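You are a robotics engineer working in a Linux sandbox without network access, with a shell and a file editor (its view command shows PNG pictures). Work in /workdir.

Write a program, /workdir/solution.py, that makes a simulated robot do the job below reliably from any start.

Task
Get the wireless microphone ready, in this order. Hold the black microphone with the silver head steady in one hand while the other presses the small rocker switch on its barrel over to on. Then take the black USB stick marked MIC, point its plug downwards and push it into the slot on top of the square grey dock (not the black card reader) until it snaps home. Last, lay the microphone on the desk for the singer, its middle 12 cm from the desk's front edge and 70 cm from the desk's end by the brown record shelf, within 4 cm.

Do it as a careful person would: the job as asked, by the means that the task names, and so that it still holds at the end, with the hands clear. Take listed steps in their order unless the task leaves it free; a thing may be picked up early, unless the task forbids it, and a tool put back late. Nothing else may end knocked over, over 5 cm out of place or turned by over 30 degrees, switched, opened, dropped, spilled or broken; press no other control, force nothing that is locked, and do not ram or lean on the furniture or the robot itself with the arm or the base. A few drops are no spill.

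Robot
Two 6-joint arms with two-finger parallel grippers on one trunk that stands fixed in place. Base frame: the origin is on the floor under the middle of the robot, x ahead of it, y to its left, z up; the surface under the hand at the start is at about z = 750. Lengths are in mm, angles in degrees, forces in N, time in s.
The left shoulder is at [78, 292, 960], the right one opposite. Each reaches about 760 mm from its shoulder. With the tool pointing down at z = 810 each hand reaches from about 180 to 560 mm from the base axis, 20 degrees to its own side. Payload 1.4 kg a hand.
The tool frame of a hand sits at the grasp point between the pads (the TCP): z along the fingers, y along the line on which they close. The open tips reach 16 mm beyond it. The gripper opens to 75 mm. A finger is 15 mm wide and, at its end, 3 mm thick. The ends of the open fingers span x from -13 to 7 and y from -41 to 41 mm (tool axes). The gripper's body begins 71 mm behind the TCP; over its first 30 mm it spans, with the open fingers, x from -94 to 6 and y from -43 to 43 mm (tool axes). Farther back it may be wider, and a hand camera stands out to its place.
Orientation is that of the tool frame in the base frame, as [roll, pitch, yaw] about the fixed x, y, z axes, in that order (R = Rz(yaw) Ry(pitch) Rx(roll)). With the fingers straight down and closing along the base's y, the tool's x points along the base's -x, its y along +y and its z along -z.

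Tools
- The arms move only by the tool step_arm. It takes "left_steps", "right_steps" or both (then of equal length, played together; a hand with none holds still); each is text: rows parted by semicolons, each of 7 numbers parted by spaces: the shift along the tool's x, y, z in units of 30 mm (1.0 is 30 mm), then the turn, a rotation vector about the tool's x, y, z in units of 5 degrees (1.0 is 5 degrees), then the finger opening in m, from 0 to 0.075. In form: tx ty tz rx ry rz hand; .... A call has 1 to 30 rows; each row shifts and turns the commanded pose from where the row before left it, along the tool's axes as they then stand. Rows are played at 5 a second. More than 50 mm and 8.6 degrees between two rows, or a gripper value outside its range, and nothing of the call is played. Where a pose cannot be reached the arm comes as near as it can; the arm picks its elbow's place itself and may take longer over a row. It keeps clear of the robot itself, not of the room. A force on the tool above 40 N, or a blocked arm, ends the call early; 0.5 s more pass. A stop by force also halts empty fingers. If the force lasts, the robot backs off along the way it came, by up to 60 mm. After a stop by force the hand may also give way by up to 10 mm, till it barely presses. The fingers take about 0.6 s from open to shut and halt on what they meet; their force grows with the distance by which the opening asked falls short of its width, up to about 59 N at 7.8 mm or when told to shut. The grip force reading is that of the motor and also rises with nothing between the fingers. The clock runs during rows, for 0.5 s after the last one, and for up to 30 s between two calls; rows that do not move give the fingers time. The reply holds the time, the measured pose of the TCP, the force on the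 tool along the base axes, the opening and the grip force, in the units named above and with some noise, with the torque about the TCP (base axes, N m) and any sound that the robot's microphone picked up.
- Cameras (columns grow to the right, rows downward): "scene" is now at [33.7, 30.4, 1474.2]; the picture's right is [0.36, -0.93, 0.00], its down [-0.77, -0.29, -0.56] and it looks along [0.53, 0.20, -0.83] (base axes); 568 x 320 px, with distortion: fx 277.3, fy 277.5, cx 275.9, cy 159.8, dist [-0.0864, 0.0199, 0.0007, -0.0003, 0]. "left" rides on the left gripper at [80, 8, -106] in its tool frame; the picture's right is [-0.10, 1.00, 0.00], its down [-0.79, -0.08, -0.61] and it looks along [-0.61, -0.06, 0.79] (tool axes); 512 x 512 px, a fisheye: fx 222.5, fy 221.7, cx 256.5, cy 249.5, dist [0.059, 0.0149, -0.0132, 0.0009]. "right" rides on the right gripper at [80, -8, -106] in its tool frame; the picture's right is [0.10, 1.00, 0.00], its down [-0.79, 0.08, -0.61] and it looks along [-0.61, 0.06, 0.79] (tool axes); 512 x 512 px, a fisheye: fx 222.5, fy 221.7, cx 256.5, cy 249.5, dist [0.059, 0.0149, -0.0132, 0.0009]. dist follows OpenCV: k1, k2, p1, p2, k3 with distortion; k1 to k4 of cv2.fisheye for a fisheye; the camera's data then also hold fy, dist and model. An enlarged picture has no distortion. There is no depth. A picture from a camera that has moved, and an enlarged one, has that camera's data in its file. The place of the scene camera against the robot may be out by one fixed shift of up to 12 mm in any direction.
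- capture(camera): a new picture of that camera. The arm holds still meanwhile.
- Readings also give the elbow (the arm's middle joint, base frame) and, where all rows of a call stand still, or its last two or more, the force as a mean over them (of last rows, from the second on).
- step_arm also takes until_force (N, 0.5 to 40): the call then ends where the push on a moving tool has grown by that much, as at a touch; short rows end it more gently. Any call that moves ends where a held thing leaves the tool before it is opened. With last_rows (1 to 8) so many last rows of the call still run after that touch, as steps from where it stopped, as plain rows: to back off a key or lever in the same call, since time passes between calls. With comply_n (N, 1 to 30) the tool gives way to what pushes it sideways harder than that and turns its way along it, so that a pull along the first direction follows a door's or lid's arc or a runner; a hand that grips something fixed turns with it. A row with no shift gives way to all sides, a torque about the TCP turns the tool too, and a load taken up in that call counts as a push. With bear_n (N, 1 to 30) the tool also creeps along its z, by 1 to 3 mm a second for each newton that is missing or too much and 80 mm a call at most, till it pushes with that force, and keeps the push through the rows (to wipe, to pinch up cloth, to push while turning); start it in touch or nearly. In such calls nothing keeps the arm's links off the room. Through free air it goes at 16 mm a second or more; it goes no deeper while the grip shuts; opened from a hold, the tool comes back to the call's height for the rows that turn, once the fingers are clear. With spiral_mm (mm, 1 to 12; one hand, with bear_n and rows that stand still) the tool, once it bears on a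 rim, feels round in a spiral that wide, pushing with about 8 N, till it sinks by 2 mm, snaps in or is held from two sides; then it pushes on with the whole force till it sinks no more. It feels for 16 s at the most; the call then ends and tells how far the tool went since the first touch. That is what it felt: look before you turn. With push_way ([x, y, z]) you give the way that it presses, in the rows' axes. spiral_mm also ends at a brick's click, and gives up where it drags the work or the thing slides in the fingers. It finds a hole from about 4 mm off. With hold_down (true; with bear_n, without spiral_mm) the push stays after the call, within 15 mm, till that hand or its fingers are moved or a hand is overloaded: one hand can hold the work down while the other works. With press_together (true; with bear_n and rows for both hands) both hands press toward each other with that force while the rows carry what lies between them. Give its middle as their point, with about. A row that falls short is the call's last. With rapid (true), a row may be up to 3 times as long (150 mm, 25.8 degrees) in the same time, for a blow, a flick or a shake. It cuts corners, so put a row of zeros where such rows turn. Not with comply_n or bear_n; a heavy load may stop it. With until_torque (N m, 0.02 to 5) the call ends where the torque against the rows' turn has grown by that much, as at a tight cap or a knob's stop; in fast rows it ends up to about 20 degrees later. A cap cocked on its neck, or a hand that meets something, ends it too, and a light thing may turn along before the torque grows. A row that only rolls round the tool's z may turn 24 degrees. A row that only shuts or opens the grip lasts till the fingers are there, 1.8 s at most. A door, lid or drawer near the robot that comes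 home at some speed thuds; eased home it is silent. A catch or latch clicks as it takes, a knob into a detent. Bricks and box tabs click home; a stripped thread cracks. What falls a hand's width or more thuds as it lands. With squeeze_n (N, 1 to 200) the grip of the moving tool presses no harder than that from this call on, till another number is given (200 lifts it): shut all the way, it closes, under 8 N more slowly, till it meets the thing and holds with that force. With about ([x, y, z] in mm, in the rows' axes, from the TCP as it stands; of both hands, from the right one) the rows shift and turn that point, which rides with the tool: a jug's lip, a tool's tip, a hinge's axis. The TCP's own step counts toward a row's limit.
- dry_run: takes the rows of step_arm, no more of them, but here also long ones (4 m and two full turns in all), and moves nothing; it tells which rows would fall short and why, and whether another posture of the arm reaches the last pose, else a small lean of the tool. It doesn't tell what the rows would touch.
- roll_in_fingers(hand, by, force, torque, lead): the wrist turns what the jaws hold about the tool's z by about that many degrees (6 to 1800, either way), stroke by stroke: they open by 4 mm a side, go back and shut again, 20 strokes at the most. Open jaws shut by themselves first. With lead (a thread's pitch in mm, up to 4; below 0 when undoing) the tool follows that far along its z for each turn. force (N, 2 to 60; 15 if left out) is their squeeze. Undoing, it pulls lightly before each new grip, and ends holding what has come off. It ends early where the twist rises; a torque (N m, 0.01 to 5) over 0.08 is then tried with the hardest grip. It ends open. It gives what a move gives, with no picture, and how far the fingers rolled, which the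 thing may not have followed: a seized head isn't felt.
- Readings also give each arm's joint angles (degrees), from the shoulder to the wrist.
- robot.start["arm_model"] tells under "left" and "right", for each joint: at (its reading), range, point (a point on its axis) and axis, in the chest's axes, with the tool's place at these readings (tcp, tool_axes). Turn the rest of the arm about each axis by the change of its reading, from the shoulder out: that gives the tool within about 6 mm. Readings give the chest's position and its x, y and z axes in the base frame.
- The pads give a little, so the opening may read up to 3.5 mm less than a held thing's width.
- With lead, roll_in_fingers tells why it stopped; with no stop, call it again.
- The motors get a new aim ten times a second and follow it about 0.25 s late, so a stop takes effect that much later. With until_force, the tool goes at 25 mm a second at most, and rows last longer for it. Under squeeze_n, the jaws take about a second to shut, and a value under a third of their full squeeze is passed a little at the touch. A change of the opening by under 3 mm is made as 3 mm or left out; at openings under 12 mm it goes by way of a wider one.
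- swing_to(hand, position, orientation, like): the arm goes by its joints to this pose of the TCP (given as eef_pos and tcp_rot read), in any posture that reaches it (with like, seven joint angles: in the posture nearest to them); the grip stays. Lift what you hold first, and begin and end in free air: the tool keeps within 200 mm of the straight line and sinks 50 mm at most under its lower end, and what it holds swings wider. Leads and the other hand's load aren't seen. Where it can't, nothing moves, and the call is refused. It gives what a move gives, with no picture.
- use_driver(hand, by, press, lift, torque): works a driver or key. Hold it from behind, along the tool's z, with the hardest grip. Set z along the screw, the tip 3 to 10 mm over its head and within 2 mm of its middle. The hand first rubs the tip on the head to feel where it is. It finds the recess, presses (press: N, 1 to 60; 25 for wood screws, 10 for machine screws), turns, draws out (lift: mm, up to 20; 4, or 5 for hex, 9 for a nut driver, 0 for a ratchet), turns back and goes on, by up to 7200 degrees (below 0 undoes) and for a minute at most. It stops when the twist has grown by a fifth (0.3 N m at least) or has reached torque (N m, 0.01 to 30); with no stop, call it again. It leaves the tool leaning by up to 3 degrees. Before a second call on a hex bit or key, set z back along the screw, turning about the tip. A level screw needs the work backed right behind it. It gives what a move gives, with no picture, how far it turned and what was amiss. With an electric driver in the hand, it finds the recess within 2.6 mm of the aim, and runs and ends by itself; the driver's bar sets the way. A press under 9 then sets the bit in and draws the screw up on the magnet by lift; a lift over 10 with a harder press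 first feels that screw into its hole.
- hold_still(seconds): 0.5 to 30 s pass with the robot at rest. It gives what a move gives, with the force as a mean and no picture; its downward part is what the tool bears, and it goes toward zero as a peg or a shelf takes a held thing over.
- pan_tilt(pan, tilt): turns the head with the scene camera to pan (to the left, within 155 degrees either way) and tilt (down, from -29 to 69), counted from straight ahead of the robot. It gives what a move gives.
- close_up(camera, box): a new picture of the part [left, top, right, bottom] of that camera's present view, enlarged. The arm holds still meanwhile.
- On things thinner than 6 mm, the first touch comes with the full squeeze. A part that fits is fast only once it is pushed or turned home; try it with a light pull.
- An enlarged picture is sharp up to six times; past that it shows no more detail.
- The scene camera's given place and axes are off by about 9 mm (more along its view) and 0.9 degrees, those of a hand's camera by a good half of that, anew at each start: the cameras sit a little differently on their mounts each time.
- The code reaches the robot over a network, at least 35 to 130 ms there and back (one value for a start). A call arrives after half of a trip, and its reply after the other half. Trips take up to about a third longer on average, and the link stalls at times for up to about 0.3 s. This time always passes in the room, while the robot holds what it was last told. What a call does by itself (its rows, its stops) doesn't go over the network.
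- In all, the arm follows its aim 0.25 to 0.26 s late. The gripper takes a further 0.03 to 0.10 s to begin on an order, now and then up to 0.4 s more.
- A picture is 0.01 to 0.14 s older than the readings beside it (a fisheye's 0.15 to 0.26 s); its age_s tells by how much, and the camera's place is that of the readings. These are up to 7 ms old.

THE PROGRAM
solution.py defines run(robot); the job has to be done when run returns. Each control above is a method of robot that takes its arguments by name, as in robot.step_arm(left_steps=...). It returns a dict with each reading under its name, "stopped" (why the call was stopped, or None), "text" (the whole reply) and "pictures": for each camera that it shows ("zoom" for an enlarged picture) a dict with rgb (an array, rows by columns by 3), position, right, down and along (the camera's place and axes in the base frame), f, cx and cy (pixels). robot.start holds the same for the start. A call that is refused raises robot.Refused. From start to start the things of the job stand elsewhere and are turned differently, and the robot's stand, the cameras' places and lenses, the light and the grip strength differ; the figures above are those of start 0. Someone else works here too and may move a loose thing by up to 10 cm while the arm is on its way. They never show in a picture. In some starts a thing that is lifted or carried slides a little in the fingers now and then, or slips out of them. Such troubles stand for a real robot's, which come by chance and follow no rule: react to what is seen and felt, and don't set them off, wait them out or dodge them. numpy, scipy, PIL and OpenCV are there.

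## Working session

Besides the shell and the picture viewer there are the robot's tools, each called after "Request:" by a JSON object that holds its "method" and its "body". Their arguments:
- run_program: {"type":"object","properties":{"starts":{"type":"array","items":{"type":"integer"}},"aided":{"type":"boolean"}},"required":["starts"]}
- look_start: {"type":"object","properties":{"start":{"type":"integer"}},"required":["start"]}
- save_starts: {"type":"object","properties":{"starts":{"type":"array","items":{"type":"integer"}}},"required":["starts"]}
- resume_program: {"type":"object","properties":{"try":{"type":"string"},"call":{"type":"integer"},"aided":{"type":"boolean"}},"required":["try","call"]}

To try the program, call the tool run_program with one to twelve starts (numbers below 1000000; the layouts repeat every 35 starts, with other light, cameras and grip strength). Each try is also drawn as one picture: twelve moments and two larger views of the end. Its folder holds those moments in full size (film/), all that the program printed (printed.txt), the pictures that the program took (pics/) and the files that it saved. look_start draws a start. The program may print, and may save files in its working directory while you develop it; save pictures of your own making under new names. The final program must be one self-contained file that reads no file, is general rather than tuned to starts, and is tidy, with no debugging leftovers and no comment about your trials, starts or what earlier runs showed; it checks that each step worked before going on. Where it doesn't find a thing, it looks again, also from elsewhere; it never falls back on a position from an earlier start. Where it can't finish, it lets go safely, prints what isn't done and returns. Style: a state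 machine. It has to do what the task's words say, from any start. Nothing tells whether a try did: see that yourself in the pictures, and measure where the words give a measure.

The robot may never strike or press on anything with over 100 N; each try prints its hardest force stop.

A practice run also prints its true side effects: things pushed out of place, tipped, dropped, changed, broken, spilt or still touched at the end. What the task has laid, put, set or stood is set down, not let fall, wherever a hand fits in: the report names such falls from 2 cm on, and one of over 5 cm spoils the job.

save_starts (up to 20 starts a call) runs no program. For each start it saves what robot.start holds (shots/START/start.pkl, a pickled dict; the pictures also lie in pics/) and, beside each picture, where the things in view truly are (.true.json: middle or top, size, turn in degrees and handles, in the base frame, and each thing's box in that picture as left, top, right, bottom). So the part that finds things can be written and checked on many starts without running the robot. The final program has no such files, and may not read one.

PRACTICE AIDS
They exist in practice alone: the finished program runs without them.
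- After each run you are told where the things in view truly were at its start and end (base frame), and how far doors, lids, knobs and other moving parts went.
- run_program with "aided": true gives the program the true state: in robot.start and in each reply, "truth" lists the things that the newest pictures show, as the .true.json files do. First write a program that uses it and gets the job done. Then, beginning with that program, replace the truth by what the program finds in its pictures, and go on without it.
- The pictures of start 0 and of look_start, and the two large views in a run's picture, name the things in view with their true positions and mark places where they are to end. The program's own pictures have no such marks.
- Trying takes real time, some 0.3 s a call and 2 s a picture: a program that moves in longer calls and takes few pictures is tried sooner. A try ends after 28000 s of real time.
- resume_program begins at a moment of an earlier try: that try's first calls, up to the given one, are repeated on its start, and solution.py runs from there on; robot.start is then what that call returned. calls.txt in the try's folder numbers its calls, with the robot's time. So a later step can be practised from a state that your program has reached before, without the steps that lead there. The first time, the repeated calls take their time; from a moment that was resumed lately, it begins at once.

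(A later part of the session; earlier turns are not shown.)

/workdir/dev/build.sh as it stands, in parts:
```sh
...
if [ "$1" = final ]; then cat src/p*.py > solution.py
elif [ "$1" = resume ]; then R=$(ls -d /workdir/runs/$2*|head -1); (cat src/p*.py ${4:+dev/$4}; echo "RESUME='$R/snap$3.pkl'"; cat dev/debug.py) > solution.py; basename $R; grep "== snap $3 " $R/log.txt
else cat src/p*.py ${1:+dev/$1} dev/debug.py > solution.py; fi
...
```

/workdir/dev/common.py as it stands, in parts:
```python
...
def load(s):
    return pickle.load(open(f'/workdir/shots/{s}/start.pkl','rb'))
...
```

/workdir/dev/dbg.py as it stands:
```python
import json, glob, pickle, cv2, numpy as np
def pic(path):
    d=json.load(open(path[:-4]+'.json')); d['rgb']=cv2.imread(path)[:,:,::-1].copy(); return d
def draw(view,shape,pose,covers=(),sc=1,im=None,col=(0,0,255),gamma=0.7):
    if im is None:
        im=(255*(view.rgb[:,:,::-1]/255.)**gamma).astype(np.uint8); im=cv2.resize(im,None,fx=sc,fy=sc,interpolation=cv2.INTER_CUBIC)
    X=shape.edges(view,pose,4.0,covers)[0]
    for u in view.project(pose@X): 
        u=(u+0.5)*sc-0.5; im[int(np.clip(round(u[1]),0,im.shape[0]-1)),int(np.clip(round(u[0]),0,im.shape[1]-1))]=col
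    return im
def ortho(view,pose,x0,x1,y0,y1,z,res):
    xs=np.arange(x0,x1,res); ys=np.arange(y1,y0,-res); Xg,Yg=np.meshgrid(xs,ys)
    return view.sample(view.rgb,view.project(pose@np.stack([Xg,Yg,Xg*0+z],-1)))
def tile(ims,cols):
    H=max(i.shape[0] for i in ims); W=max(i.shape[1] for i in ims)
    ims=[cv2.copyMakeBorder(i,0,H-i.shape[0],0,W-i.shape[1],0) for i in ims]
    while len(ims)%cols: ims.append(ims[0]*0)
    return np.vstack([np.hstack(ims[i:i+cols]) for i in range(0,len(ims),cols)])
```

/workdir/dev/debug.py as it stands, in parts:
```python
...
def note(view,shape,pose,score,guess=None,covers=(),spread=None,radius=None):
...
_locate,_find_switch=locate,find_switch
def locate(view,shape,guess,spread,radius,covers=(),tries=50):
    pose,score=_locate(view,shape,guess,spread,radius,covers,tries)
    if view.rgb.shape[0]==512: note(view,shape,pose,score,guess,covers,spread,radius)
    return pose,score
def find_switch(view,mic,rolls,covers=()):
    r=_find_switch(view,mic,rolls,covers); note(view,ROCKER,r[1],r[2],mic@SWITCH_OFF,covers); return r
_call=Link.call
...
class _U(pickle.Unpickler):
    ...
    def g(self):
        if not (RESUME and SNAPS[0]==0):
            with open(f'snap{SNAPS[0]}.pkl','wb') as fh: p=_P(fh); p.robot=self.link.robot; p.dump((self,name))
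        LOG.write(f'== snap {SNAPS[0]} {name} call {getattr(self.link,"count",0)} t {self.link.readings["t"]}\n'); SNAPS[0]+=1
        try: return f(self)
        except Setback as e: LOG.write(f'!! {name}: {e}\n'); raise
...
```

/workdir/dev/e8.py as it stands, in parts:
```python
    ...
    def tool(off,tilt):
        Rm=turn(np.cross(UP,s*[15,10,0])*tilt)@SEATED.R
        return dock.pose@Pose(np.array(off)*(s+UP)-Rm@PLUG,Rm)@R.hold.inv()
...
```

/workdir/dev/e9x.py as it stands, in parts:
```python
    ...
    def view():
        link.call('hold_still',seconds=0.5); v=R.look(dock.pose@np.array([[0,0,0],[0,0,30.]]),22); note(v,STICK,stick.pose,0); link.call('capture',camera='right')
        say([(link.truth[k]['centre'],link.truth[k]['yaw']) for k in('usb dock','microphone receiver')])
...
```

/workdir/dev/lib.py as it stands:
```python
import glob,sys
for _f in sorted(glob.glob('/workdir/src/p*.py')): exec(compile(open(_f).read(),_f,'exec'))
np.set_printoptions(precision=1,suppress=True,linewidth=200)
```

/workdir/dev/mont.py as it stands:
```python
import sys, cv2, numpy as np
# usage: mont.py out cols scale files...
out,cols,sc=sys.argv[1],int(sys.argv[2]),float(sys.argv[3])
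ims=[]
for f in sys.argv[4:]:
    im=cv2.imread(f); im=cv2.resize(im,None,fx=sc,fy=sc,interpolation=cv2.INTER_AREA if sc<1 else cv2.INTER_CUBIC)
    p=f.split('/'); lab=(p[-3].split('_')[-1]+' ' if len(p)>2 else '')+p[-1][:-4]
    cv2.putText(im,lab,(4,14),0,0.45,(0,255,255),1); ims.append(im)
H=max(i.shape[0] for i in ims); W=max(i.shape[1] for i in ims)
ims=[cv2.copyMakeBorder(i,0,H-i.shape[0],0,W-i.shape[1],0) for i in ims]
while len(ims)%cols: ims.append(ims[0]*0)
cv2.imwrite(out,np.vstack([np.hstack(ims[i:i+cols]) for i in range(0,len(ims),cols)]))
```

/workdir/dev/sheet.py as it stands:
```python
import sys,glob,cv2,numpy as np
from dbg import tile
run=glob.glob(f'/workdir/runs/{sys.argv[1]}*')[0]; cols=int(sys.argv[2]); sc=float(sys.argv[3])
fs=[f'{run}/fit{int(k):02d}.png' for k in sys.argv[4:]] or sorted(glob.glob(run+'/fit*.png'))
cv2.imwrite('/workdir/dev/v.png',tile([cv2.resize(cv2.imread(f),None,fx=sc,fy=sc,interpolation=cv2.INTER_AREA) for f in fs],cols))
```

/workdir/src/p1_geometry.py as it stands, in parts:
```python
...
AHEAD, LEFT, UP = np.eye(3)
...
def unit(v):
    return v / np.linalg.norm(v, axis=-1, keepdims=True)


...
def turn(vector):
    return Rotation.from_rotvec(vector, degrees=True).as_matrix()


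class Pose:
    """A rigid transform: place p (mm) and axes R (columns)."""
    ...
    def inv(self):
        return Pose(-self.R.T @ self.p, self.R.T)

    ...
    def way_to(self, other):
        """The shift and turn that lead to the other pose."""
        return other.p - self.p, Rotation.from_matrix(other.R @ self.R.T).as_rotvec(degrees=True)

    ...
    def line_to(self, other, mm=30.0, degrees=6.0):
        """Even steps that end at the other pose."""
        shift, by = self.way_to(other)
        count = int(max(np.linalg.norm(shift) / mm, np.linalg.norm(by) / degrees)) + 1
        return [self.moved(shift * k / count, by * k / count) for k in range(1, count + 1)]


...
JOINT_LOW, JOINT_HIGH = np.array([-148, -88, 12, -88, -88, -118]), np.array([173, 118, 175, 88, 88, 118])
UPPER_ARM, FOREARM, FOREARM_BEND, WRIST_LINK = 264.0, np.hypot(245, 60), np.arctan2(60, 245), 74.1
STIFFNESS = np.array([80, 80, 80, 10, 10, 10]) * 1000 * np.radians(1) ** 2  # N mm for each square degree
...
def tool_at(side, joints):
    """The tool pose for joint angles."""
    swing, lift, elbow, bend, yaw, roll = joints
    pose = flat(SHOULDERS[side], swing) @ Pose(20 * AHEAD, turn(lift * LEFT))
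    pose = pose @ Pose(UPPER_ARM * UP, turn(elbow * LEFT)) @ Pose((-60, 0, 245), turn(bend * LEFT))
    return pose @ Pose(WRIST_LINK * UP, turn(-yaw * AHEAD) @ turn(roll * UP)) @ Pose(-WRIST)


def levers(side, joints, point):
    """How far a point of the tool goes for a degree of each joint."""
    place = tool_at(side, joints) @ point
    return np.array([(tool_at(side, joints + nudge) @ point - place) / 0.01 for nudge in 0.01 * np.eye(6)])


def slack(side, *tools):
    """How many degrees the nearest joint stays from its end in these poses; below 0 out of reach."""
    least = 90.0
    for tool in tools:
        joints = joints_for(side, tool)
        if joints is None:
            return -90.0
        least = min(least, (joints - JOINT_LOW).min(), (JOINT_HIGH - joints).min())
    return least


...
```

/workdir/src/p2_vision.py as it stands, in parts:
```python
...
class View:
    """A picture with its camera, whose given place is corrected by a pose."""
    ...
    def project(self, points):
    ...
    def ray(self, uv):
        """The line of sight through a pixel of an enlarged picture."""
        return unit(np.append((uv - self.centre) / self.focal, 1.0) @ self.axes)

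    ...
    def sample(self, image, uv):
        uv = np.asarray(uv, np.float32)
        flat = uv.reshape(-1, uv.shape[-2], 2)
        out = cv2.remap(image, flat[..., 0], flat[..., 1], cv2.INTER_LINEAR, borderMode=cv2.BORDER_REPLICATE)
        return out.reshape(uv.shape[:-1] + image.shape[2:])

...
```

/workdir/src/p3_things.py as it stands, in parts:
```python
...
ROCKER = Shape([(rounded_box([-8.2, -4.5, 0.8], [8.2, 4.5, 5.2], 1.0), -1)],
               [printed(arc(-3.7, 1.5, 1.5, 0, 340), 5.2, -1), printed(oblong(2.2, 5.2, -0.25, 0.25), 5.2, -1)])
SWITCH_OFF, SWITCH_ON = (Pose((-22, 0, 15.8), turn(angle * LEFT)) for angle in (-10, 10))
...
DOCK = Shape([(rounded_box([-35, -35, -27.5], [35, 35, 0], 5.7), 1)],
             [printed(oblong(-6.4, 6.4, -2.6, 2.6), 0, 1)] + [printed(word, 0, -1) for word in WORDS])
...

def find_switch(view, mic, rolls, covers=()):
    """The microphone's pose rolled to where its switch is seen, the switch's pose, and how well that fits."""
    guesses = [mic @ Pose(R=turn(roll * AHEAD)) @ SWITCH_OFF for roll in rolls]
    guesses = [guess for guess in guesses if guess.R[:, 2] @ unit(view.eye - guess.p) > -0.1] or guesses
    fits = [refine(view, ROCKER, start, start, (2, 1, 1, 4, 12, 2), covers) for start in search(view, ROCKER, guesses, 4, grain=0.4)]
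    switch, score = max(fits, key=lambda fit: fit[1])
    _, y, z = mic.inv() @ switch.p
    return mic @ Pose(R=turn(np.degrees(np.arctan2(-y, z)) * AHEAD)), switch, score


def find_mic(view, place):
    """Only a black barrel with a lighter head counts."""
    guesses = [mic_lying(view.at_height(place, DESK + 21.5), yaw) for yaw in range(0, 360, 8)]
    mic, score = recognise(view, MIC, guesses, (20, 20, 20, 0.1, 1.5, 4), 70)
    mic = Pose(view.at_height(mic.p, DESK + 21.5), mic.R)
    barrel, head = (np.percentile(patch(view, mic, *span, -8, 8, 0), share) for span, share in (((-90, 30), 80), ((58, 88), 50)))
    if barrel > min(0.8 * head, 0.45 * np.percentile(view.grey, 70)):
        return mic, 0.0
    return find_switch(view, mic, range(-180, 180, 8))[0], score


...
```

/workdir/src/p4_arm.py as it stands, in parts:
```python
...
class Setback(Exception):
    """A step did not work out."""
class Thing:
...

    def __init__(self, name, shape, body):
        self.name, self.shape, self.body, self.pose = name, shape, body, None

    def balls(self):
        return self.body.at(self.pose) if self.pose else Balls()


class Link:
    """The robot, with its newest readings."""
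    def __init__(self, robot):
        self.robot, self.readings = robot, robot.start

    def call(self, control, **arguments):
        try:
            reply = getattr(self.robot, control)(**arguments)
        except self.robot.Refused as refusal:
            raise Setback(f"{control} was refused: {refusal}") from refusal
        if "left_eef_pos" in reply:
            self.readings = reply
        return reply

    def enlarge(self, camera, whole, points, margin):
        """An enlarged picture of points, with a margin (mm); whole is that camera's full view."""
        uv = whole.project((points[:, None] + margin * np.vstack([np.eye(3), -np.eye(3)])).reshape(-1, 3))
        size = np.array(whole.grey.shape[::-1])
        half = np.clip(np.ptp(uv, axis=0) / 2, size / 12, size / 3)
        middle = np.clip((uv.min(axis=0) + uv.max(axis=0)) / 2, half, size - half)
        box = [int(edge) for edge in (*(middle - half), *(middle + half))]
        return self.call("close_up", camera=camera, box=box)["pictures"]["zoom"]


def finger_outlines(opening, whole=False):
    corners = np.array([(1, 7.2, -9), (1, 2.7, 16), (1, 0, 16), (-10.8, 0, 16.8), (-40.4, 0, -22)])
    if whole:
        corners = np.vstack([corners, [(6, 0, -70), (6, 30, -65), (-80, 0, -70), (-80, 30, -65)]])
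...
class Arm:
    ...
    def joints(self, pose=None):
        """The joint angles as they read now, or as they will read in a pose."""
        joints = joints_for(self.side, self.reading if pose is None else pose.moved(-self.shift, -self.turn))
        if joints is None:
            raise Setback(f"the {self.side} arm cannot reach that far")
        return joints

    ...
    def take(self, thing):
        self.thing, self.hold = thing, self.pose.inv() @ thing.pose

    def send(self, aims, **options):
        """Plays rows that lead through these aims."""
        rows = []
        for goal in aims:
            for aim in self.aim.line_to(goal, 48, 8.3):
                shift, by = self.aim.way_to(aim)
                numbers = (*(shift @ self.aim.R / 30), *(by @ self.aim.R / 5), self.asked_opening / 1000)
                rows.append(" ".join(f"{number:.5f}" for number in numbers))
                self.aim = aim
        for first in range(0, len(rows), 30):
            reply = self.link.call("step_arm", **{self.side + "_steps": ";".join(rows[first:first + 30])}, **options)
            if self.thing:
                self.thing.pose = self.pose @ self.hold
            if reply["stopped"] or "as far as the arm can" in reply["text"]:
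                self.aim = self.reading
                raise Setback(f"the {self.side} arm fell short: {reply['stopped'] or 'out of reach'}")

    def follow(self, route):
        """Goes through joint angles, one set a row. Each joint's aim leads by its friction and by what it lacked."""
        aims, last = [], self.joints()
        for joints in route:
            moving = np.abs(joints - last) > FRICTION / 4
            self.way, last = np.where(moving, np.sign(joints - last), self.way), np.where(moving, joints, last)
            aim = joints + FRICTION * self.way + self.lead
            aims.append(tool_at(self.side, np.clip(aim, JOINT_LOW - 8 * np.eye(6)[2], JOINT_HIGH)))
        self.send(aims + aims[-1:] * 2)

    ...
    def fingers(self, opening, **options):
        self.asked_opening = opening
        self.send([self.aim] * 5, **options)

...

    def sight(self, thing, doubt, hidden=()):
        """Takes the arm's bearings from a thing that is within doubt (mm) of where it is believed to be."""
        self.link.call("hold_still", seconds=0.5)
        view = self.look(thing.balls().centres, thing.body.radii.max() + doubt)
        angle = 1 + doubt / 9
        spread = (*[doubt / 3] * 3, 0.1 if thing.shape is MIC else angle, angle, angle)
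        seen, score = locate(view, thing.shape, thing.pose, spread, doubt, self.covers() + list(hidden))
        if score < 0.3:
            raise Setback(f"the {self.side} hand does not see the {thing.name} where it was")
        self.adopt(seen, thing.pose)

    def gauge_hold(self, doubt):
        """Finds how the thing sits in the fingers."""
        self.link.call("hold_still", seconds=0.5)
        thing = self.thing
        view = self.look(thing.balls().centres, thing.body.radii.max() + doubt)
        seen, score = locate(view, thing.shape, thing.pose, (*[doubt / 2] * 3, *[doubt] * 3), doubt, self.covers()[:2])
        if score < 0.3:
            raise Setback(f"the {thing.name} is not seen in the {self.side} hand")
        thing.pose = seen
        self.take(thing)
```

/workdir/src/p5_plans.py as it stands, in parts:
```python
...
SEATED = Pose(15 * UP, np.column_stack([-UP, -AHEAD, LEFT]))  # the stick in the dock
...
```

```bash
cd /workdir
ls runs/011_start0 runs/012_start0 runs/013_start0 | head -80; python3 dev/sheet.py 011 5 0.5
```

```text
runs/011_start0:
calls.txt
film
film.png
fit00.png
fit01.png
fit02.png
fit03.png
fit04.png
fit05.png
fit06.png
fit07.png
fit08.png
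fit09.png
fit10.png
fit11.png
fit12.png
fit13.png
fit14.png
fit15.png
fit16.png
fits.pkl
log.txt
pics
printed.txt
solution.py

runs/012_start0:
calls.txt
film
film.png
fits.pkl
log.txt
pics
printed.txt
resp.txt
solution.py

runs/013_start0:
calls.txt
film
film.png
fits.pkl
log.txt
pics
printed.txt
resp.pkl
solution.py
```

View /workdir/dev/v.png

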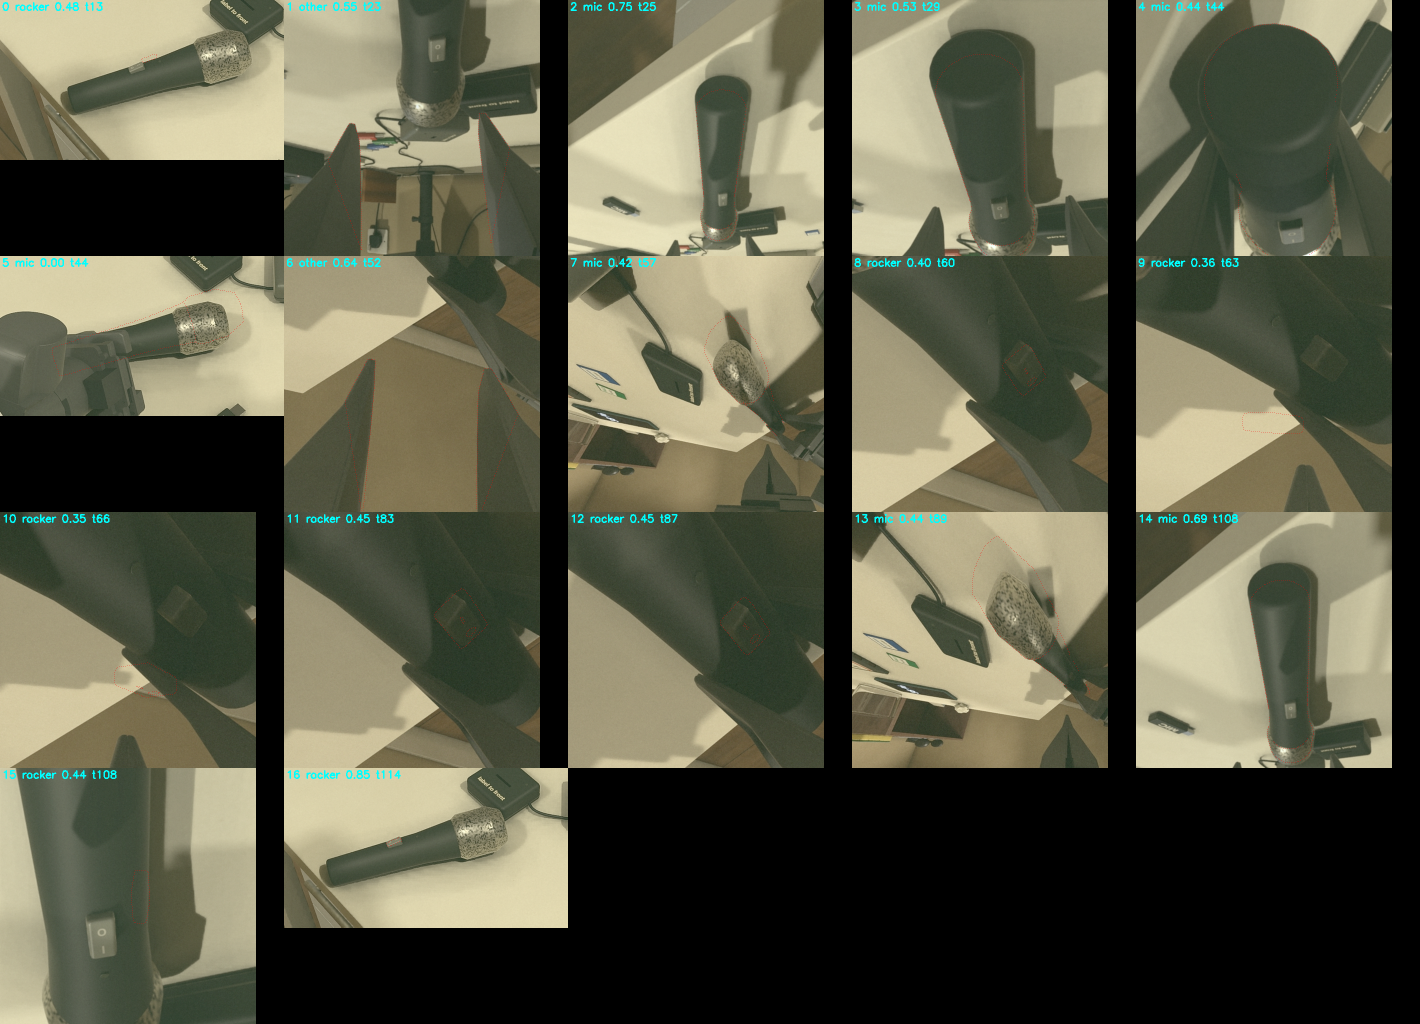

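```bash
cd /workdir && grep -n "fit" runs/016_start0/log.txt | head -5; python3 dev/mont.py dev/v.png 3 1.0 runs/011_start0/fit01.png runs/011_start0/fit06.png runs/016_start0/fit01.png runs/011_start0/fit03.png runs/011_start0/fit04.png runs/011_start0/fit15.png
```

```text
7:   fit 0 rocker 0.48 [13.3 -0.  -5.7] [-12.9  50.   -6.6]
10:   fit 1 other 0.31 [-12.7  -3.2  -1.7] [0.  0.  0.1]
11:   fit 2 stick 0.85 [-9.4 19.4 -4. ] [-2.3  0.4  2.6]
13:   fit 3 stick 0.92 [ 1.1 -1.3 -0. ] [-0.5 -0.8 -0. ]
23:   fit 4 stick 0.92 [ 0.6 -5.7 -0.3] [0.5 1.2 1.1]
```

View /workdir/dev/v.png

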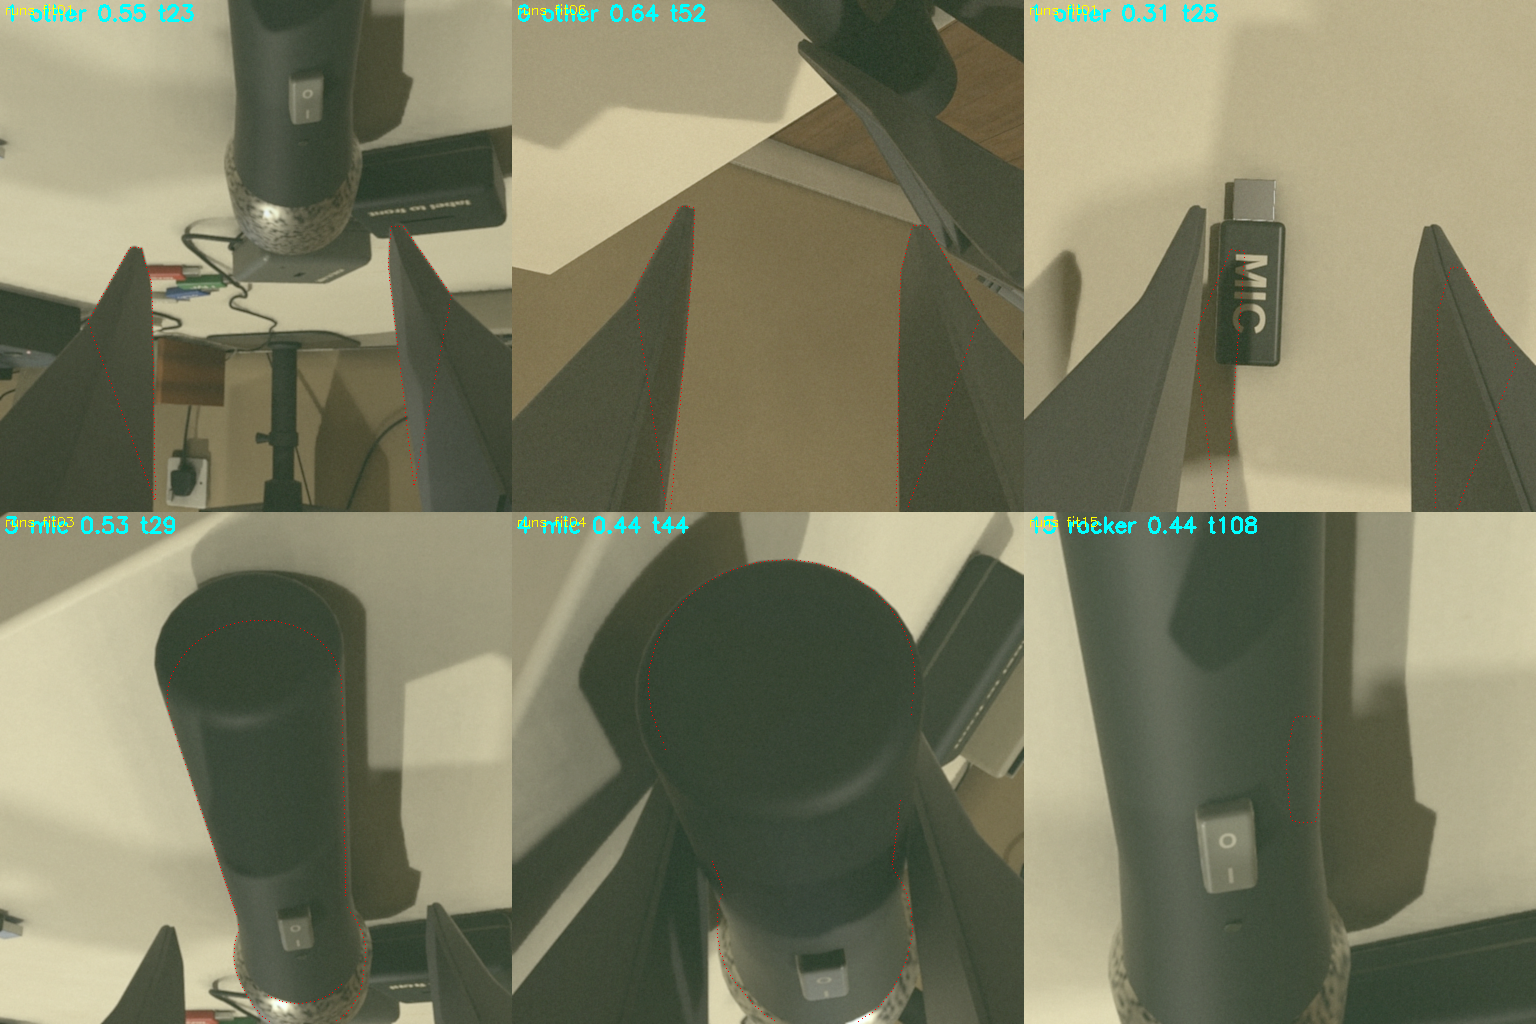

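```bash
cd /workdir && cat dev/calib.py; cat dev/t3.py; cat dev/dbg.py
```

```text
from lib import *
def outline(view,shape,pose):
    return [hull(view,pose@p)[1] for p,_ in shape.solids]+[view.project(pose@l) for l,_,_ in shape.marks]
def sdist(e,poly):
    a=poly; b=np.roll(poly,-1,0); d=b-a; L=(d*d).sum(1)+1e-12
    t=np.clip(((e[:,None]-a)*d).sum(2)/L,0,1); q=e[:,None]-(a+t[...,None]*d); dist=np.hypot(q[...,0],q[...,1]); k=dist.argmin(1); r=np.arange(len(e))
    return dist[r,k]*np.sign(q[r,k,0]*d[k,1]-q[r,k,1]*d[k,0])*np.sign(np.sum(a[:,0]*b[:,1]-b[:,0]*a[:,1]))
def calibrate(make,par,sig,views,poses,spreads,reach=(5,4,3,2.5),covers=None):
    par0=np.array(par,float); par=par0.copy(); g0=list(poses); poses=list(poses)
    for it in range(len(reach)):
        sh=make(par); data=[]
        for i,v in enumerate(views):
            cv=covers[i] if covers else ()
            poses[i],sc=refine(v,sh,poses[i],g0[i],spreads[i],cv,reaches=(reach[it]/v.pixels_per_mm(poses[i].p),)*2)
            X,n,tone,part=sh.edges(v,poses[i],3.0,cv); uv=v.project(poses[i]@X); gap,st=nearest_edges(v,uv,n,tone,reach[it]); ok=(st>0.12)&v.shows(uv)
            data.append(((uv+gap[:,None]*n)[ok],part[ok]))
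        def res_view(i,sh,d):
            pose=poses[i].moved(d[:3],d[3:]); o=outline(views[i],sh,pose); e,part=data[i]; r=np.zeros(len(e))
            for k in np.unique(part): r[part==k]=sdist(e[part==k],o[k])
            return np.concatenate([r,np.concatenate([g0[i].R.T@w for w in g0[i].way_to(pose)])/spreads[i]])
        m=len(par); N=len(views)
        for gn in range(3):
            sh=make(par); shs=[make(par+0.02*np.eye(m)[j]) for j in range(m)]
            H=np.zeros((m+6*N,m+6*N)); b=np.zeros(m+6*N); rr=[]
            for i in range(N):
                r=res_view(i,sh,np.zeros(6)); J=np.column_stack([(res_view(i,s,np.zeros(6))-r)/0.02 for s in shs]+[(res_view(i,sh,0.02*d)-r)/0.02 for d in np.eye(6)])
                w=1/(1+(r/(reach[it]/3))**2)**2; w[np.abs(J).max(1)>200]=0; w[-6:]=1; idx=np.r_[0:m,m+6*i:m+6*i+6]
                H[np.ix_(idx,idx)]+=J.T@(J*w[:,None]); b[idx]-=J.T@(r*w); rr.append(np.median(np.abs(r)))
            H[:m,:m]+=np.diag(1/np.array(sig)**2); b[:m]-=(par-par0)/np.array(sig)**2
            d=np.linalg.solve(H,b); par=par+d[:m]
            poses=[p.moved(d[m+6*i:m+6*i+3],d[m+6*i+3:m+6*i+6]) for i,p in enumerate(poses)]
        print(it,np.round(par,2).tolist(),np.round(np.mean(rr),3))
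    return par,poses
from calib import *
import pickle
from dbg import *
def make(p):
    xt,r0,x1,r1,x2,r2,r3,x4,r4,x5,x6,r6,x7,r7=p
    return Shape([(lathe((xt,r0-1),(xt+1,r0),(x1,r1)),1),(lathe((x1-1,r1),(x2,r2)),1),(lathe((x2,r3),(x4,r4),(x5,r4),(x6,r6),(x7,r7)),1)],[(lathe((x2,r2)),lambda points: unit(points*[0,1,1]),0)])
P=[-100,15.2,3,17.3,43,21.3,22,50,25.5,82,94,18.5,98,10]
V=[];Q=[]
for s in range(1,13):
    T,R=pickle.load(open(f'../runs/005_start{s}/log.pkl','rb')); v=View(R[1]['pictures']['zoom']); m=np.array(T['wireless microphone']['centre'])
    M,sc=recognise(v,make(P),[mic_lying(m,y) for y in range(-80,-60,4)],(20,20,6,.1,1.5,4),40); V.append(v); Q.append(Pose(v.at_height(M.p,771.5),M.R))
    d=Desk(View(R[0]['pictures']['scene'])); dk=np.array(T['usb dock']['centre']); e=[np.linalg.norm((q-dk)[:2]) for q in d.spots(66,66,4,True)]; print((int(np.argmin(e)),round(min(e))),end=' ')
print()
par,Q2=calibrate(make,P,[3,1,6,1,3,1,1,3,1,4,3,3,3,4],V,Q,[np.array((20,20,6,.1,1.5,4))]*12,reach=(8,6,4,3,2.5))
print([round(q.p[2]-771.5,1) for q in Q2],[round(np.degrees(np.arcsin(q.R[2,0])),1) for q in Q2])
cv2.imwrite('v.png',tile([draw(V[i],make(par),Q2[i],sc=1.6)[80:420,40:800] for i in (0,1,6,10)],2))
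import json, glob, pickle, cv2, numpy as np
def pic(path):
    d=json.load(open(path[:-4]+'.json')); d['rgb']=cv2.imread(path)[:,:,::-1].copy(); return d
def draw(view,shape,pose,covers=(),sc=1,im=None,col=(0,0,255),gamma=0.7):
    if im is None:
        im=(255*(view.rgb[:,:,::-1]/255.)**gamma).astype(np.uint8); im=cv2.resize(im,None,fx=sc,fy=sc,interpolation=cv2.INTER_CUBIC)
    X=shape.edges(view,pose,4.0,covers)[0]
    for u in view.project(pose@X): 
        u=(u+0.5)*sc-0.5; im[int(np.clip(round(u[1]),0,im.shape[0]-1)),int(np.clip(round(u[0]),0,im.shape[1]-1))]=col
    return im
def ortho(view,pose,x0,x1,y0,y1,z,res):
    xs=np.arange(x0,x1,res); ys=np.arange(y1,y0,-res); Xg,Yg=np.meshgrid(xs,ys)
    return view.sample(view.rgb,view.project(pose@np.stack([Xg,Yg,Xg*0+z],-1)))
def tile(ims,cols):
    H=max(i.shape[0] for i in ims); W=max(i.shape[1] for i in ims)
    ims=[cv2.copyMakeBorder(i,0,H-i.shape[0],0,W-i.shape[1],0) for i in ims]
    while len(ims)%cols: ims.append(ims[0]*0)
    return np.vstack([np.hstack(ims[i:i+cols]) for i in range(0,len(ims),cols)])
```

```bash
cd /workdir && cat runs/011_start0/log.txt | cut -c1-200 | sed -n 1,75p; cat runs/011_start0/printed.txt | head -30
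```

```text
1.9 r n6  [354.7, -300.7, 950.0] [179.7, -0.7, 180.0] F[1.2, 0.3, -1.9] o75.0/0.0 
2.8 r n2  [357.6, -300.7, 955.5] [179.7, 0.2, 179.9] F[0.0, -0.2, -2.6] o75.0/0.0 
6.4 r n14  [232.3, -501.3, 1027.0] [179.6, 0.0, -179.8] F[3.2, -2.7, 1.9] o75.0/0.1 
10.6 l n18  [249.1, 467.5, 1030.7] [179.8, -0.2, -179.9] F[-1.0, -1.0, 0.5] o75.0/0.2 
11.9 r n1 {'pan': 3, 'tilt': 54} [232.0, -501.6, 1027.7] [179.7, 0.2, -179.9] F[1.3, -0.4, 0.0] o75.0/0.0 
   fit 0 rocker 0.48 [13.1 -0.1 -5.8] [-12.9  50.3  -6.7]
21.4 l n17  [539.6, 170.2, 849.3] [179.8, 39.2, 110.7] F[-4.1, -0.2, 2.4] o56.0/0.1 
22.4 l n2  [540.5, 165.3, 844.8] [179.8, 39.5, 110.2] F[-8.0, 1.5, -0.1] o56.0/0.0 
   fit 1 other 0.55 [2.5 1.1 2.3] [ 0.  -0.2  0. ]
   fit 2 mic 0.75 [ 4.8 18.2  0.3] [ 2.1  0.7 -1.8]
27.4 l n4  [546.8, 175.0, 808.7] [-179.9, 37.7, 108.4] F[-5.2, -0.4, -0.2] o56.0/0.1 
28.3 l n2  [548.8, 181.7, 808.2] [179.5, 37.3, 108.5] F[-1.6, -0.5, 1.9] o56.0/0.0 
   fit 3 mic 0.53 [-2.6  0.8 -0.4] [ 0.3  0.1 -0.3]
31.8 l n5  [542.6, 183.5, 772.9] [-179.6, 36.4, 109.1] F[0.3, -0.6, 2.0] o56.0/0.2 
32.7 l n2  [545.5, 183.7, 773.0] [179.3, 36.7, 108.1] F[-0.7, 0.4, 0.9] o56.0/0.1 
34.5 l n5  [543.9, 184.0, 770.3] [179.6, 36.5, 107.8] F[-1.1, -0.3, 1.0] o31.9/59.0 
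36.4 l n4  [542.6, 183.9, 771.6] [-179.9, 36.3, 108.1] F[1.5, -0.7, -3.5] o31.9/58.5 
37.5 l n3  [536.1, 187.0, 774.6] [-178.2, 35.1, 109.3] F[4.2, -0.1, -4.9] o31.9/58.6 
38.7 l n3  [541.6, 187.2, 784.2] [-180.0, 35.4, 108.4] F[0.3, -0.7, -4.2] o31.9/58.6 
41.5 l n11  [507.1, 162.7, 788.7] [119.6, 21.3, 78.4] F[0.8, 0.8, 1.3] o31.9/58.8 
42.4 l n2  [507.0, 161.1, 788.5] [118.9, 20.8, 78.1] F[1.3, 0.9, 1.6] o31.9/59.5 
43.4 l n2  [506.6, 161.0, 788.0] [118.2, 20.4, 77.4] F[-1.1, 1.1, 4.3] o31.9/58.6 
   fit 4 mic 0.44 [ 0.2  2.7 -4.1] [ 0.8  0.2 -1.2]
50.5 r n23  [515.1, 86.3, 889.8] [-178.8, 37.5, -103.2] F[-6.7, -3.6, -0.7] o40.0/0.1 
51.4 r n2  [515.3, 88.4, 880.0] [-179.7, 37.9, -103.7] F[-3.2, -0.8, 0.4] o40.0/0.0 
   fit 6 other 0.64 [-5.6 -4.2  1.3] [-0.  -0.1 -0. ]
56.4 r n5 {'squeeze_n': 15} [514.7, 89.2, 875.0] [179.5, 38.0, -104.1] F[-2.5, -2.0, -1.1] o0.0/33.4 
   fit 7 mic 0.42 [-4.6 24.3  5.2] [ 2.4  0.5 -4.4]
   fit 8 rocker 0.40 [-5.5 -5.5 -5.6] [ 10.9 -27.6   2.7]
61.1 r n3  [504.2, 98.0, 838.3] [177.6, 38.7, -109.8] F[6.4, 4.5, 0.6] o0.0/33.3 
62.0 r n2  [504.3, 100.0, 846.5] [178.5, 40.0, -109.6] F[3.7, 2.6, -1.9] o0.0/34.5 
   fit 9 rocker 0.36 [3.8 2.9 4. ] [-7.5  9.9 -0.9]
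64.3 r n2  [522.2, 114.8, 862.9] [-180.0, 41.4, -108.5] F[-10.0, -8.0, -1.2] o0.0/33.8 
65.5 r n3  [517.0, 112.1, 844.0] [178.7, 39.8, -109.2] F[0.4, 0.0, 1.7] o0.0/34.0 
   fit 10 rocker 0.35 [1.4 2.5 3.3] [ 0.5  6.6 -0.6]
67.8 r n2  [510.8, 107.5, 823.4] [177.5, 38.5, -110.0] F[-5.9, -5.2, 0.8] o0.0/33.6 
68.8 r n2  [514.7, 110.5, 832.5] [178.2, 39.6, -109.5] F[12.9, 8.9, -0.4] o0.0/34.3 
69.8 r n2  [514.0, 110.6, 831.8] [178.1, 39.5, -109.5] F[3.1, 2.2, -1.7] o0.0/34.0 
70.8 r n2  [514.0, 110.6, 831.7] [178.1, 39.5, -109.5] F[0.8, 0.4, -1.4] o0.0/34.2 
71.8 r n2  [514.0, 110.6, 831.7] [178.1, 39.5, -109.5] F[2.7, 0.3, -0.3] o0.0/33.9 
72.8 r n2  [514.8, 111.5, 831.8] [178.3, 39.7, -109.4] F[-0.7, -0.5, -1.0] o0.0/33.9 
73.8 r n2  [515.0, 111.0, 830.2] [178.4, 39.8, -109.4] F[5.1, 2.3, 0.0] o0.0/33.9 
74.9 r n2  [514.2, 110.6, 826.7] [178.2, 39.6, -109.5] F[2.0, 1.5, -0.1] o0.0/33.9 
75.9 r n2  [514.9, 110.8, 826.6] [178.4, 39.8, -109.4] F[3.5, 2.9, 0.3] o0.0/33.9 
77.0 r n2  [514.8, 110.3, 823.9] [178.4, 39.8, -109.4] F[4.2, 2.4, 0.3] o0.0/34.1 
78.0 r n2  [515.0, 110.6, 823.4] [178.4, 39.9, -109.4] F[3.1, 2.1, -0.5] o0.0/33.5 
79.0 r n2  [514.6, 110.5, 821.1] [178.5, 39.9, -109.4] F[4.2, 3.0, 0.0] o0.0/33.8 
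80.3 r n3  [513.5, 109.5, 844.1] [177.8, 39.1, -109.8] F[-4.9, -3.3, -2.6] o0.0/33.5 
81.2 r n2  [515.5, 111.1, 865.2] [179.1, 40.4, -108.8] F[6.1, 4.0, -0.2] o0.0/34.2 
82.2 r n2  [515.4, 110.7, 867.0] [179.0, 40.3, -108.8] F[0.3, 0.2, 1.0] o0.0/33.9 
   fit 11 rocker 0.45 [-5.5 -5.8 -5.9] [ 10.  -28.4   2.8]
84.5 r n2  [511.1, 106.8, 869.6] [178.0, 39.2, -109.5] F[-2.2, -1.7, -2.1] o0.0/34.0 
85.4 r n2  [511.4, 109.1, 888.0] [178.5, 39.9, -109.2] F[-1.7, -1.4, -2.4] o0.0/33.8 
86.4 r n2  [509.5, 109.0, 882.7] [178.2, 39.7, -109.8] F[6.0, 5.0, 0.2] o0.0/33.8 
   fit 12 rocker 0.45 [-6.6 -4.3 -4.3] [ 10.1 -28.2   2.9]
   fit 13 mic 0.44 [-1.7  4.9  2.5] [-1.4 -0.5 -0.6]
94.9 r n23  [238.7, -472.5, 1033.8] [178.5, 2.0, 176.6] F[2.1, -0.7, 2.1] o0.0/34.3 ['right hand out of reach, approached as far as the arm can: row 22 (row 22: joint 4 at its end (1 is at the shoulde
95.6 r n2  [230.3, -472.0, 1032.7] [178.8, 1.1, 176.1] F[1.1, 0.9, -1.1] o0.0/34.2 ['right hand out of reach, approached as far as the arm can: row 1 (row 1: joint 4 at its end (1 is at the shoulder);
96.4 r n2  [229.0, -472.2, 1033.1] [178.8, 1.1, 175.9] F[3.5, -1.5, 2.2] o0.0/33.8 ['right hand out of reach, approached as far as the arm can: row 1 (row 1: joint 4 at its end (1 is at the shoulder);
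97.2 r n2  [226.6, -472.2, 1033.2] [179.2, 0.8, 175.6] F[3.1, -1.7, 1.5] o0.0/33.8 ['right hand out of reach, approached as far as the arm can: row 1 (row 1: joint 4 at its end (1 is at the shoulder);
99.9 l n11  [537.9, 183.7, 781.0] [-179.9, 35.0, 108.1] F[-5.3, 0.0, -1.3] o31.9/58.7 
100.9 l n2  [542.2, 184.6, 782.2] [179.9, 36.1, 108.2] F[-5.1, -1.4, -2.1] o31.9/59.7 
102.3 l n4  [543.9, 184.4, 772.1] [179.8, 36.5, 107.8] F[-4.5, -1.0, 0.0] o31.9/58.8 
104.0 l n5  [546.4, 180.2, 774.8] [179.7, 38.2, 107.2] F[-4.9, -0.1, -0.3] o55.8/0.1 
105.6 l n5  [547.7, 180.5, 842.6] [179.6, 38.3, 107.2] F[-0.1, -1.7, -1.4] o55.8/0.0 
106.6 l n2  [546.5, 180.2, 849.1] [179.7, 38.2, 107.3] F[-0.2, -1.4, -2.5] o55.8/0.1 
   fit 14 mic 0.69 [ 4.2  2.  -1.5] [ 0.2  0.  -1. ]
   fit 15 rocker 0.44 [-0.1  0.4 -7.3] [-5.9 23.4 -7.6]
112.2 l n15  [265.5, 493.1, 1029.6] [178.0, 0.4, 176.1] F[4.1, 1.8, 2.0] o55.8/0.0 
113.2 l n2  [258.8, 490.2, 1032.4] [177.1, -0.7, 177.1] F[2.4, 1.9, 1.6] o55.8/0.0 
   fit 16 rocker 0.85 [10.1 -0.5 -8.2] [-15.7  49.7  -4.6]
find_mic [571. 131. 750.] 0.6239466235555452
find_dock [658. -88. 750.] 0.7666016983263421
lens [ 1.4 -2.8  1.8]
err [ -7.2 -16.4  -2.4] [-2.1 -0.7  1.8]
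err [ -5.  -17.2  -2.5] [-2.5 -0.8  2.1]
13.195247329024886 [ -39.7  -21.9   -0.3    2.2 -104.    37.6]
lens [-3.4 -4.4  4.3]
err [  4.7 -21.6  -4.9] [-2.4 -0.5  4.4]
tip [ 14.7 -17.9  13.4]
tip [ 6.6  2.2 16.8]
0 [ 4.4 -0.7  4.6] [0.8, 0.4, -1.4] [506.6 160.9 788.2] [-0.8, 0.4, 3.2] [-10.0]
1 [ 4.4 -0.7  4.6] [2.7, 0.3, -0.3] [506.6 160.9 788.2] [-0.7, 1.4, 3.1] [-10.0]
2 [3.9 0.4 4.9] [-0.7, -0.5, -1.0] [506.6 160.9 788.2] [-0.6, 1.3, 2.6] [-10.0]
3 [4.1 0.5 3.2] [5.1, 2.3, 0.0] [506.6 160.9 788.2] [-0.7, 1.0, 2.9] [-10.0]
4 [ 3.5 -0.3 -0.3] [2.0, 1.5, -0.1] [506.6 160.9 788.2] [-0.7, 0.5, 2.3] [-10.0]
5 [ 3.5  0.5 -0.3] [3.5, 2.9, 0.3] [506.6 160.9 788.2] [-0.5, 0.5, 2.7] [-10.0]
6 [ 3.3  0.4 -3. ] [4.2, 2.4, 0.3] [506.6 160.9 788.2] [-0.4, 0.3, 2.3] [-10.0]
7 [ 3.   0.7 -3.5] [3.1, 2.1, -0.5] [506.6 160.9 788.2] [-0.8, 1.3, 2.3] [-10.0]
8 [ 2.5  0.4 -5.7] [4.2, 3.0, 0.0] [506.6 160.9 788.2] [0.1, 0.1, 3.2] [-10.0]
find_mic [564.3 100.  773.3] 0.7256209561016769
```

```bash
cd /workdir && python3 - <<'E'
import re
def sub(path,old,new):
    s=open(path).read(); assert s.count(old)==1,(path,old,s.count(old)); open(path,'w').write(s.replace(old,new))
sub('src/p1_geometry.py','''    """How many degrees the nearest joint stays from its end in these poses; below 0 out of reach."""''',
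'''    """How many degrees the nearest joint stays from its end in these poses, with 3 mm of spare reach as one degree."""''')
sub('src/p1_geometry.py','''        least = min(least, (joints - JOINT_LOW).min(), (JOINT_HIGH - joints).min())''',
'''        spare = (UPPER_ARM + FOREARM) * (1 - np.cos((np.radians(joints[2]) - FOREARM_BEND) / 2))
        least = min(least, (joints - JOINT_LOW).min(), (JOINT_HIGH - joints).min(), spare / 3)''')
s=open('src/p3_things.py').read()
a=s.index('def find_switch'); b=s.index('def find_mic')
s=s[:a]+'''def find_switch(view, mic, covers=()):
    """The microphone's pose, rolled and slid to where its switch is lighter than the barrel, and by how much."""
    def lightness(pose, first, last):
        x, y = np.meshgrid(np.linspace(first, last, 8), np.linspace(-3.5, 3.5, 6))
        points = np.stack([x, y, np.full_like(x, 18.0)], axis=-1)
        return np.median(view.sample(view.level, view.project(pose @ points)))

    poses = [mic @ Pose(slide * AHEAD, turn(roll * AHEAD)) for roll in range(-180, 180, 4) for slide in range(-6, 7, 2)]
    poses = [pose for pose in poses if pose.R[:, 2] @ unit(view.eye - (pose @ SWITCH_OFF).p) > 0.15]
    contrasts = [lightness(pose, -29, -15) - max(lightness(pose, -43, -36), lightness(pose, -9, -2)) for pose in poses]
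    return poses[np.argmax(contrasts)], max(contrasts)


'''+s[b:]
s=s.replace('''    if barrel > min(0.8 * head, 0.45 * np.percentile(view.grey, 70)):
        return mic, 0.0
    return find_switch(view, mic, range(-180, 180, 8))[0], score
''','''    return mic, score if barrel < min(0.8 * head, 0.45 * np.percentile(view.grey, 70)) else 0.0
''')
open('src/p3_things.py','w').write(s)

s=open('src/p4_arm.py').read()
s=s.replace('''        self.robot, self.readings = robot, robot.start
''','''        self.robot, self.readings, self.sounds = robot, robot.start, ""
''')
s=s.replace('''            self.readings = reply
        return reply
''','''            self.readings = reply
        self.sounds += " ".join(line for line in reply["text"].splitlines() if line.startswith("heard"))
        return reply

    def play(self, moves, **options):
        """Leads each of these arms through its aims, all at the same time."""
        rows = {arm: arm.rows(aims) for arm, aims in moves.items()}
        count = max(map(len, rows.values()))
        rows = {arm.side + "_steps": own + arm.rows([arm.aim] * (count - len(own))) for arm, own in rows.items()}
        for first in range(0, count, 30):
            reply = self.call("step_arm", **{key: ";".join(own[first:first + 30]) for key, own in rows.items()}, **options)
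            if reply["stopped"] or "as far as the arm can" in reply["text"]:
                for arm in moves:
                    arm.aim = arm.reading
                raise Setback(f"a move fell short: {reply['stopped'] or 'out of reach'}")
''')
a=s.index('    def send(self'); b=s.index('    def follow(self')
s=s[:a]+'''    def rows(self, aims):
        """The rows that lead through these aims."""
        rows = []
        for goal in aims:
            for aim in self.aim.line_to(goal, 48, 8.3):
                shift, by = self.aim.way_to(aim)
                numbers = (*(shift @ self.aim.R / 30), *(by @ self.aim.R / 5), self.asked_opening / 1000)
                rows.append(" ".join(f"{number:.5f}" for number in numbers))
                self.aim = aim
        return rows

    def send(self, aims, **options):
        self.link.play({self: aims}, **options)

    def pushing(self, joints, point, force):
        """The aim with which the soft joints, at these angles, press with a force at a point of the tool."""
        return tool_at(self.side, joints + levers(self.side, self.joints(), point) @ force / STIFFNESS)

'''+s[b:]
s=s.replace('''    def __init__(self, name, shape, body):
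        self.name, self.shape, self.body, self.pose = name, shape, body, None
''','''    def __init__(self, name, shape, body):
        self.name, self.shape, self.body = name, shape, body
        self.place = self.holder = None

    @property
    def pose(self):
        return self.holder.pose @ self.holder.hold if self.holder else self.place
''')
s=s.replace('''        self.thing, self.hold = thing, self.pose.inv() @ thing.pose
''','''        self.thing, self.hold, thing.holder = thing, self.pose.inv() @ thing.pose, self

    def release(self, opening):
        if self.thing and self.thing.holder is self:
            self.thing.place, self.thing.holder = self.thing.pose, None
        self.thing, self.lead = None, np.zeros(6)
        self.fingers(opening)
''')
s=s.replace('''        if self.thing:
            self.thing.pose = self.pose @ self.hold

    def sight''','''
    def sight''')
s=s.replace('''        thing.pose = seen
        self.take(thing)''','''        self.hold = self.pose.inv() @ seen''')
open('src/p4_arm.py','w').write(s)

s=open('dev/debug.py').read()
s=s.replace('''def find_switch(view,mic,rolls,covers=()):
    r=_find_switch(view,mic,rolls,covers); note(view,ROCKER,r[1],r[2],mic@SWITCH_OFF,covers); return r''','''def find_switch(view,mic,covers=()):
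    r=_find_switch(view,mic,covers); note(view,ROCKER,r[0]@SWITCH_OFF,r[1],mic@SWITCH_OFF,covers); return r''')
open('dev/debug.py','w').write(s)
E
python3 - <<'E'
import pickle
d=pickle.load(open('/workdir/shots/0/start.pkl','rb')); print(d.keys())
E
cd /workdir/dev; python3 - <<'E'
from lib import *
import pickle
F=pickle.load(open('../runs/025_start0/fits.pkl','rb'))
f=F[0]; v=View(f['pic']); st=Pose(*f['pose']); dock=st@SEATED.inv()
d,sc=locate(v,DOCK,dock,(2,2,2,2,2,2),4); print(sc,dock.way_to(d))
g=cv2.GaussianBlur(v.rgb[:,:,2].astype(float),(0,0),2); g[260:]=0; g[:,450:]=0; y,x=np.unravel_index(g.argmax(),g.shape); print(x,y,v.rgb[y,x])
r=d.R.T@v.ray(np.array([x,y])); e=d.inv()@v.eye; print(e-r*e[2]/r[2])
F=pickle.load(open('../runs/024_start0/fits.pkl','rb'))
f=F[20]; v=View(f['pic']); d=Pose(*f['pose']); r=d.R.T@v.ray(np.array([321/0.8,228/0.8])); e=d.inv()@v.eye; print(e-r*e[2]/r[2])
E
```

```text
dict_keys(['stopped', 'text', 't', 'left_eef_pos', 'left_tcp_rot', 'left_ft_force', 'left_moment', 'left_opening', 'left_finger_force', 'left_joint angles', 'left_elbow', 'right_eef_pos', 'right_tcp_rot', 'right_ft_force', 'right_moment', 'right_opening', 'right_finger_force', 'right_joint angles', 'right_elbow', 'chest position', 'chest axes', 'head pan, tilt', 'pictures', 'arm_model'])
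0.6269016059828393 (array([-0.6,  0.2, -0.3]), array([-0.1, -2.7, -0.8]))
358 205 [255 255 255]
[20.3 16.4  0. ]
[20.2 17.8  0. ]
```

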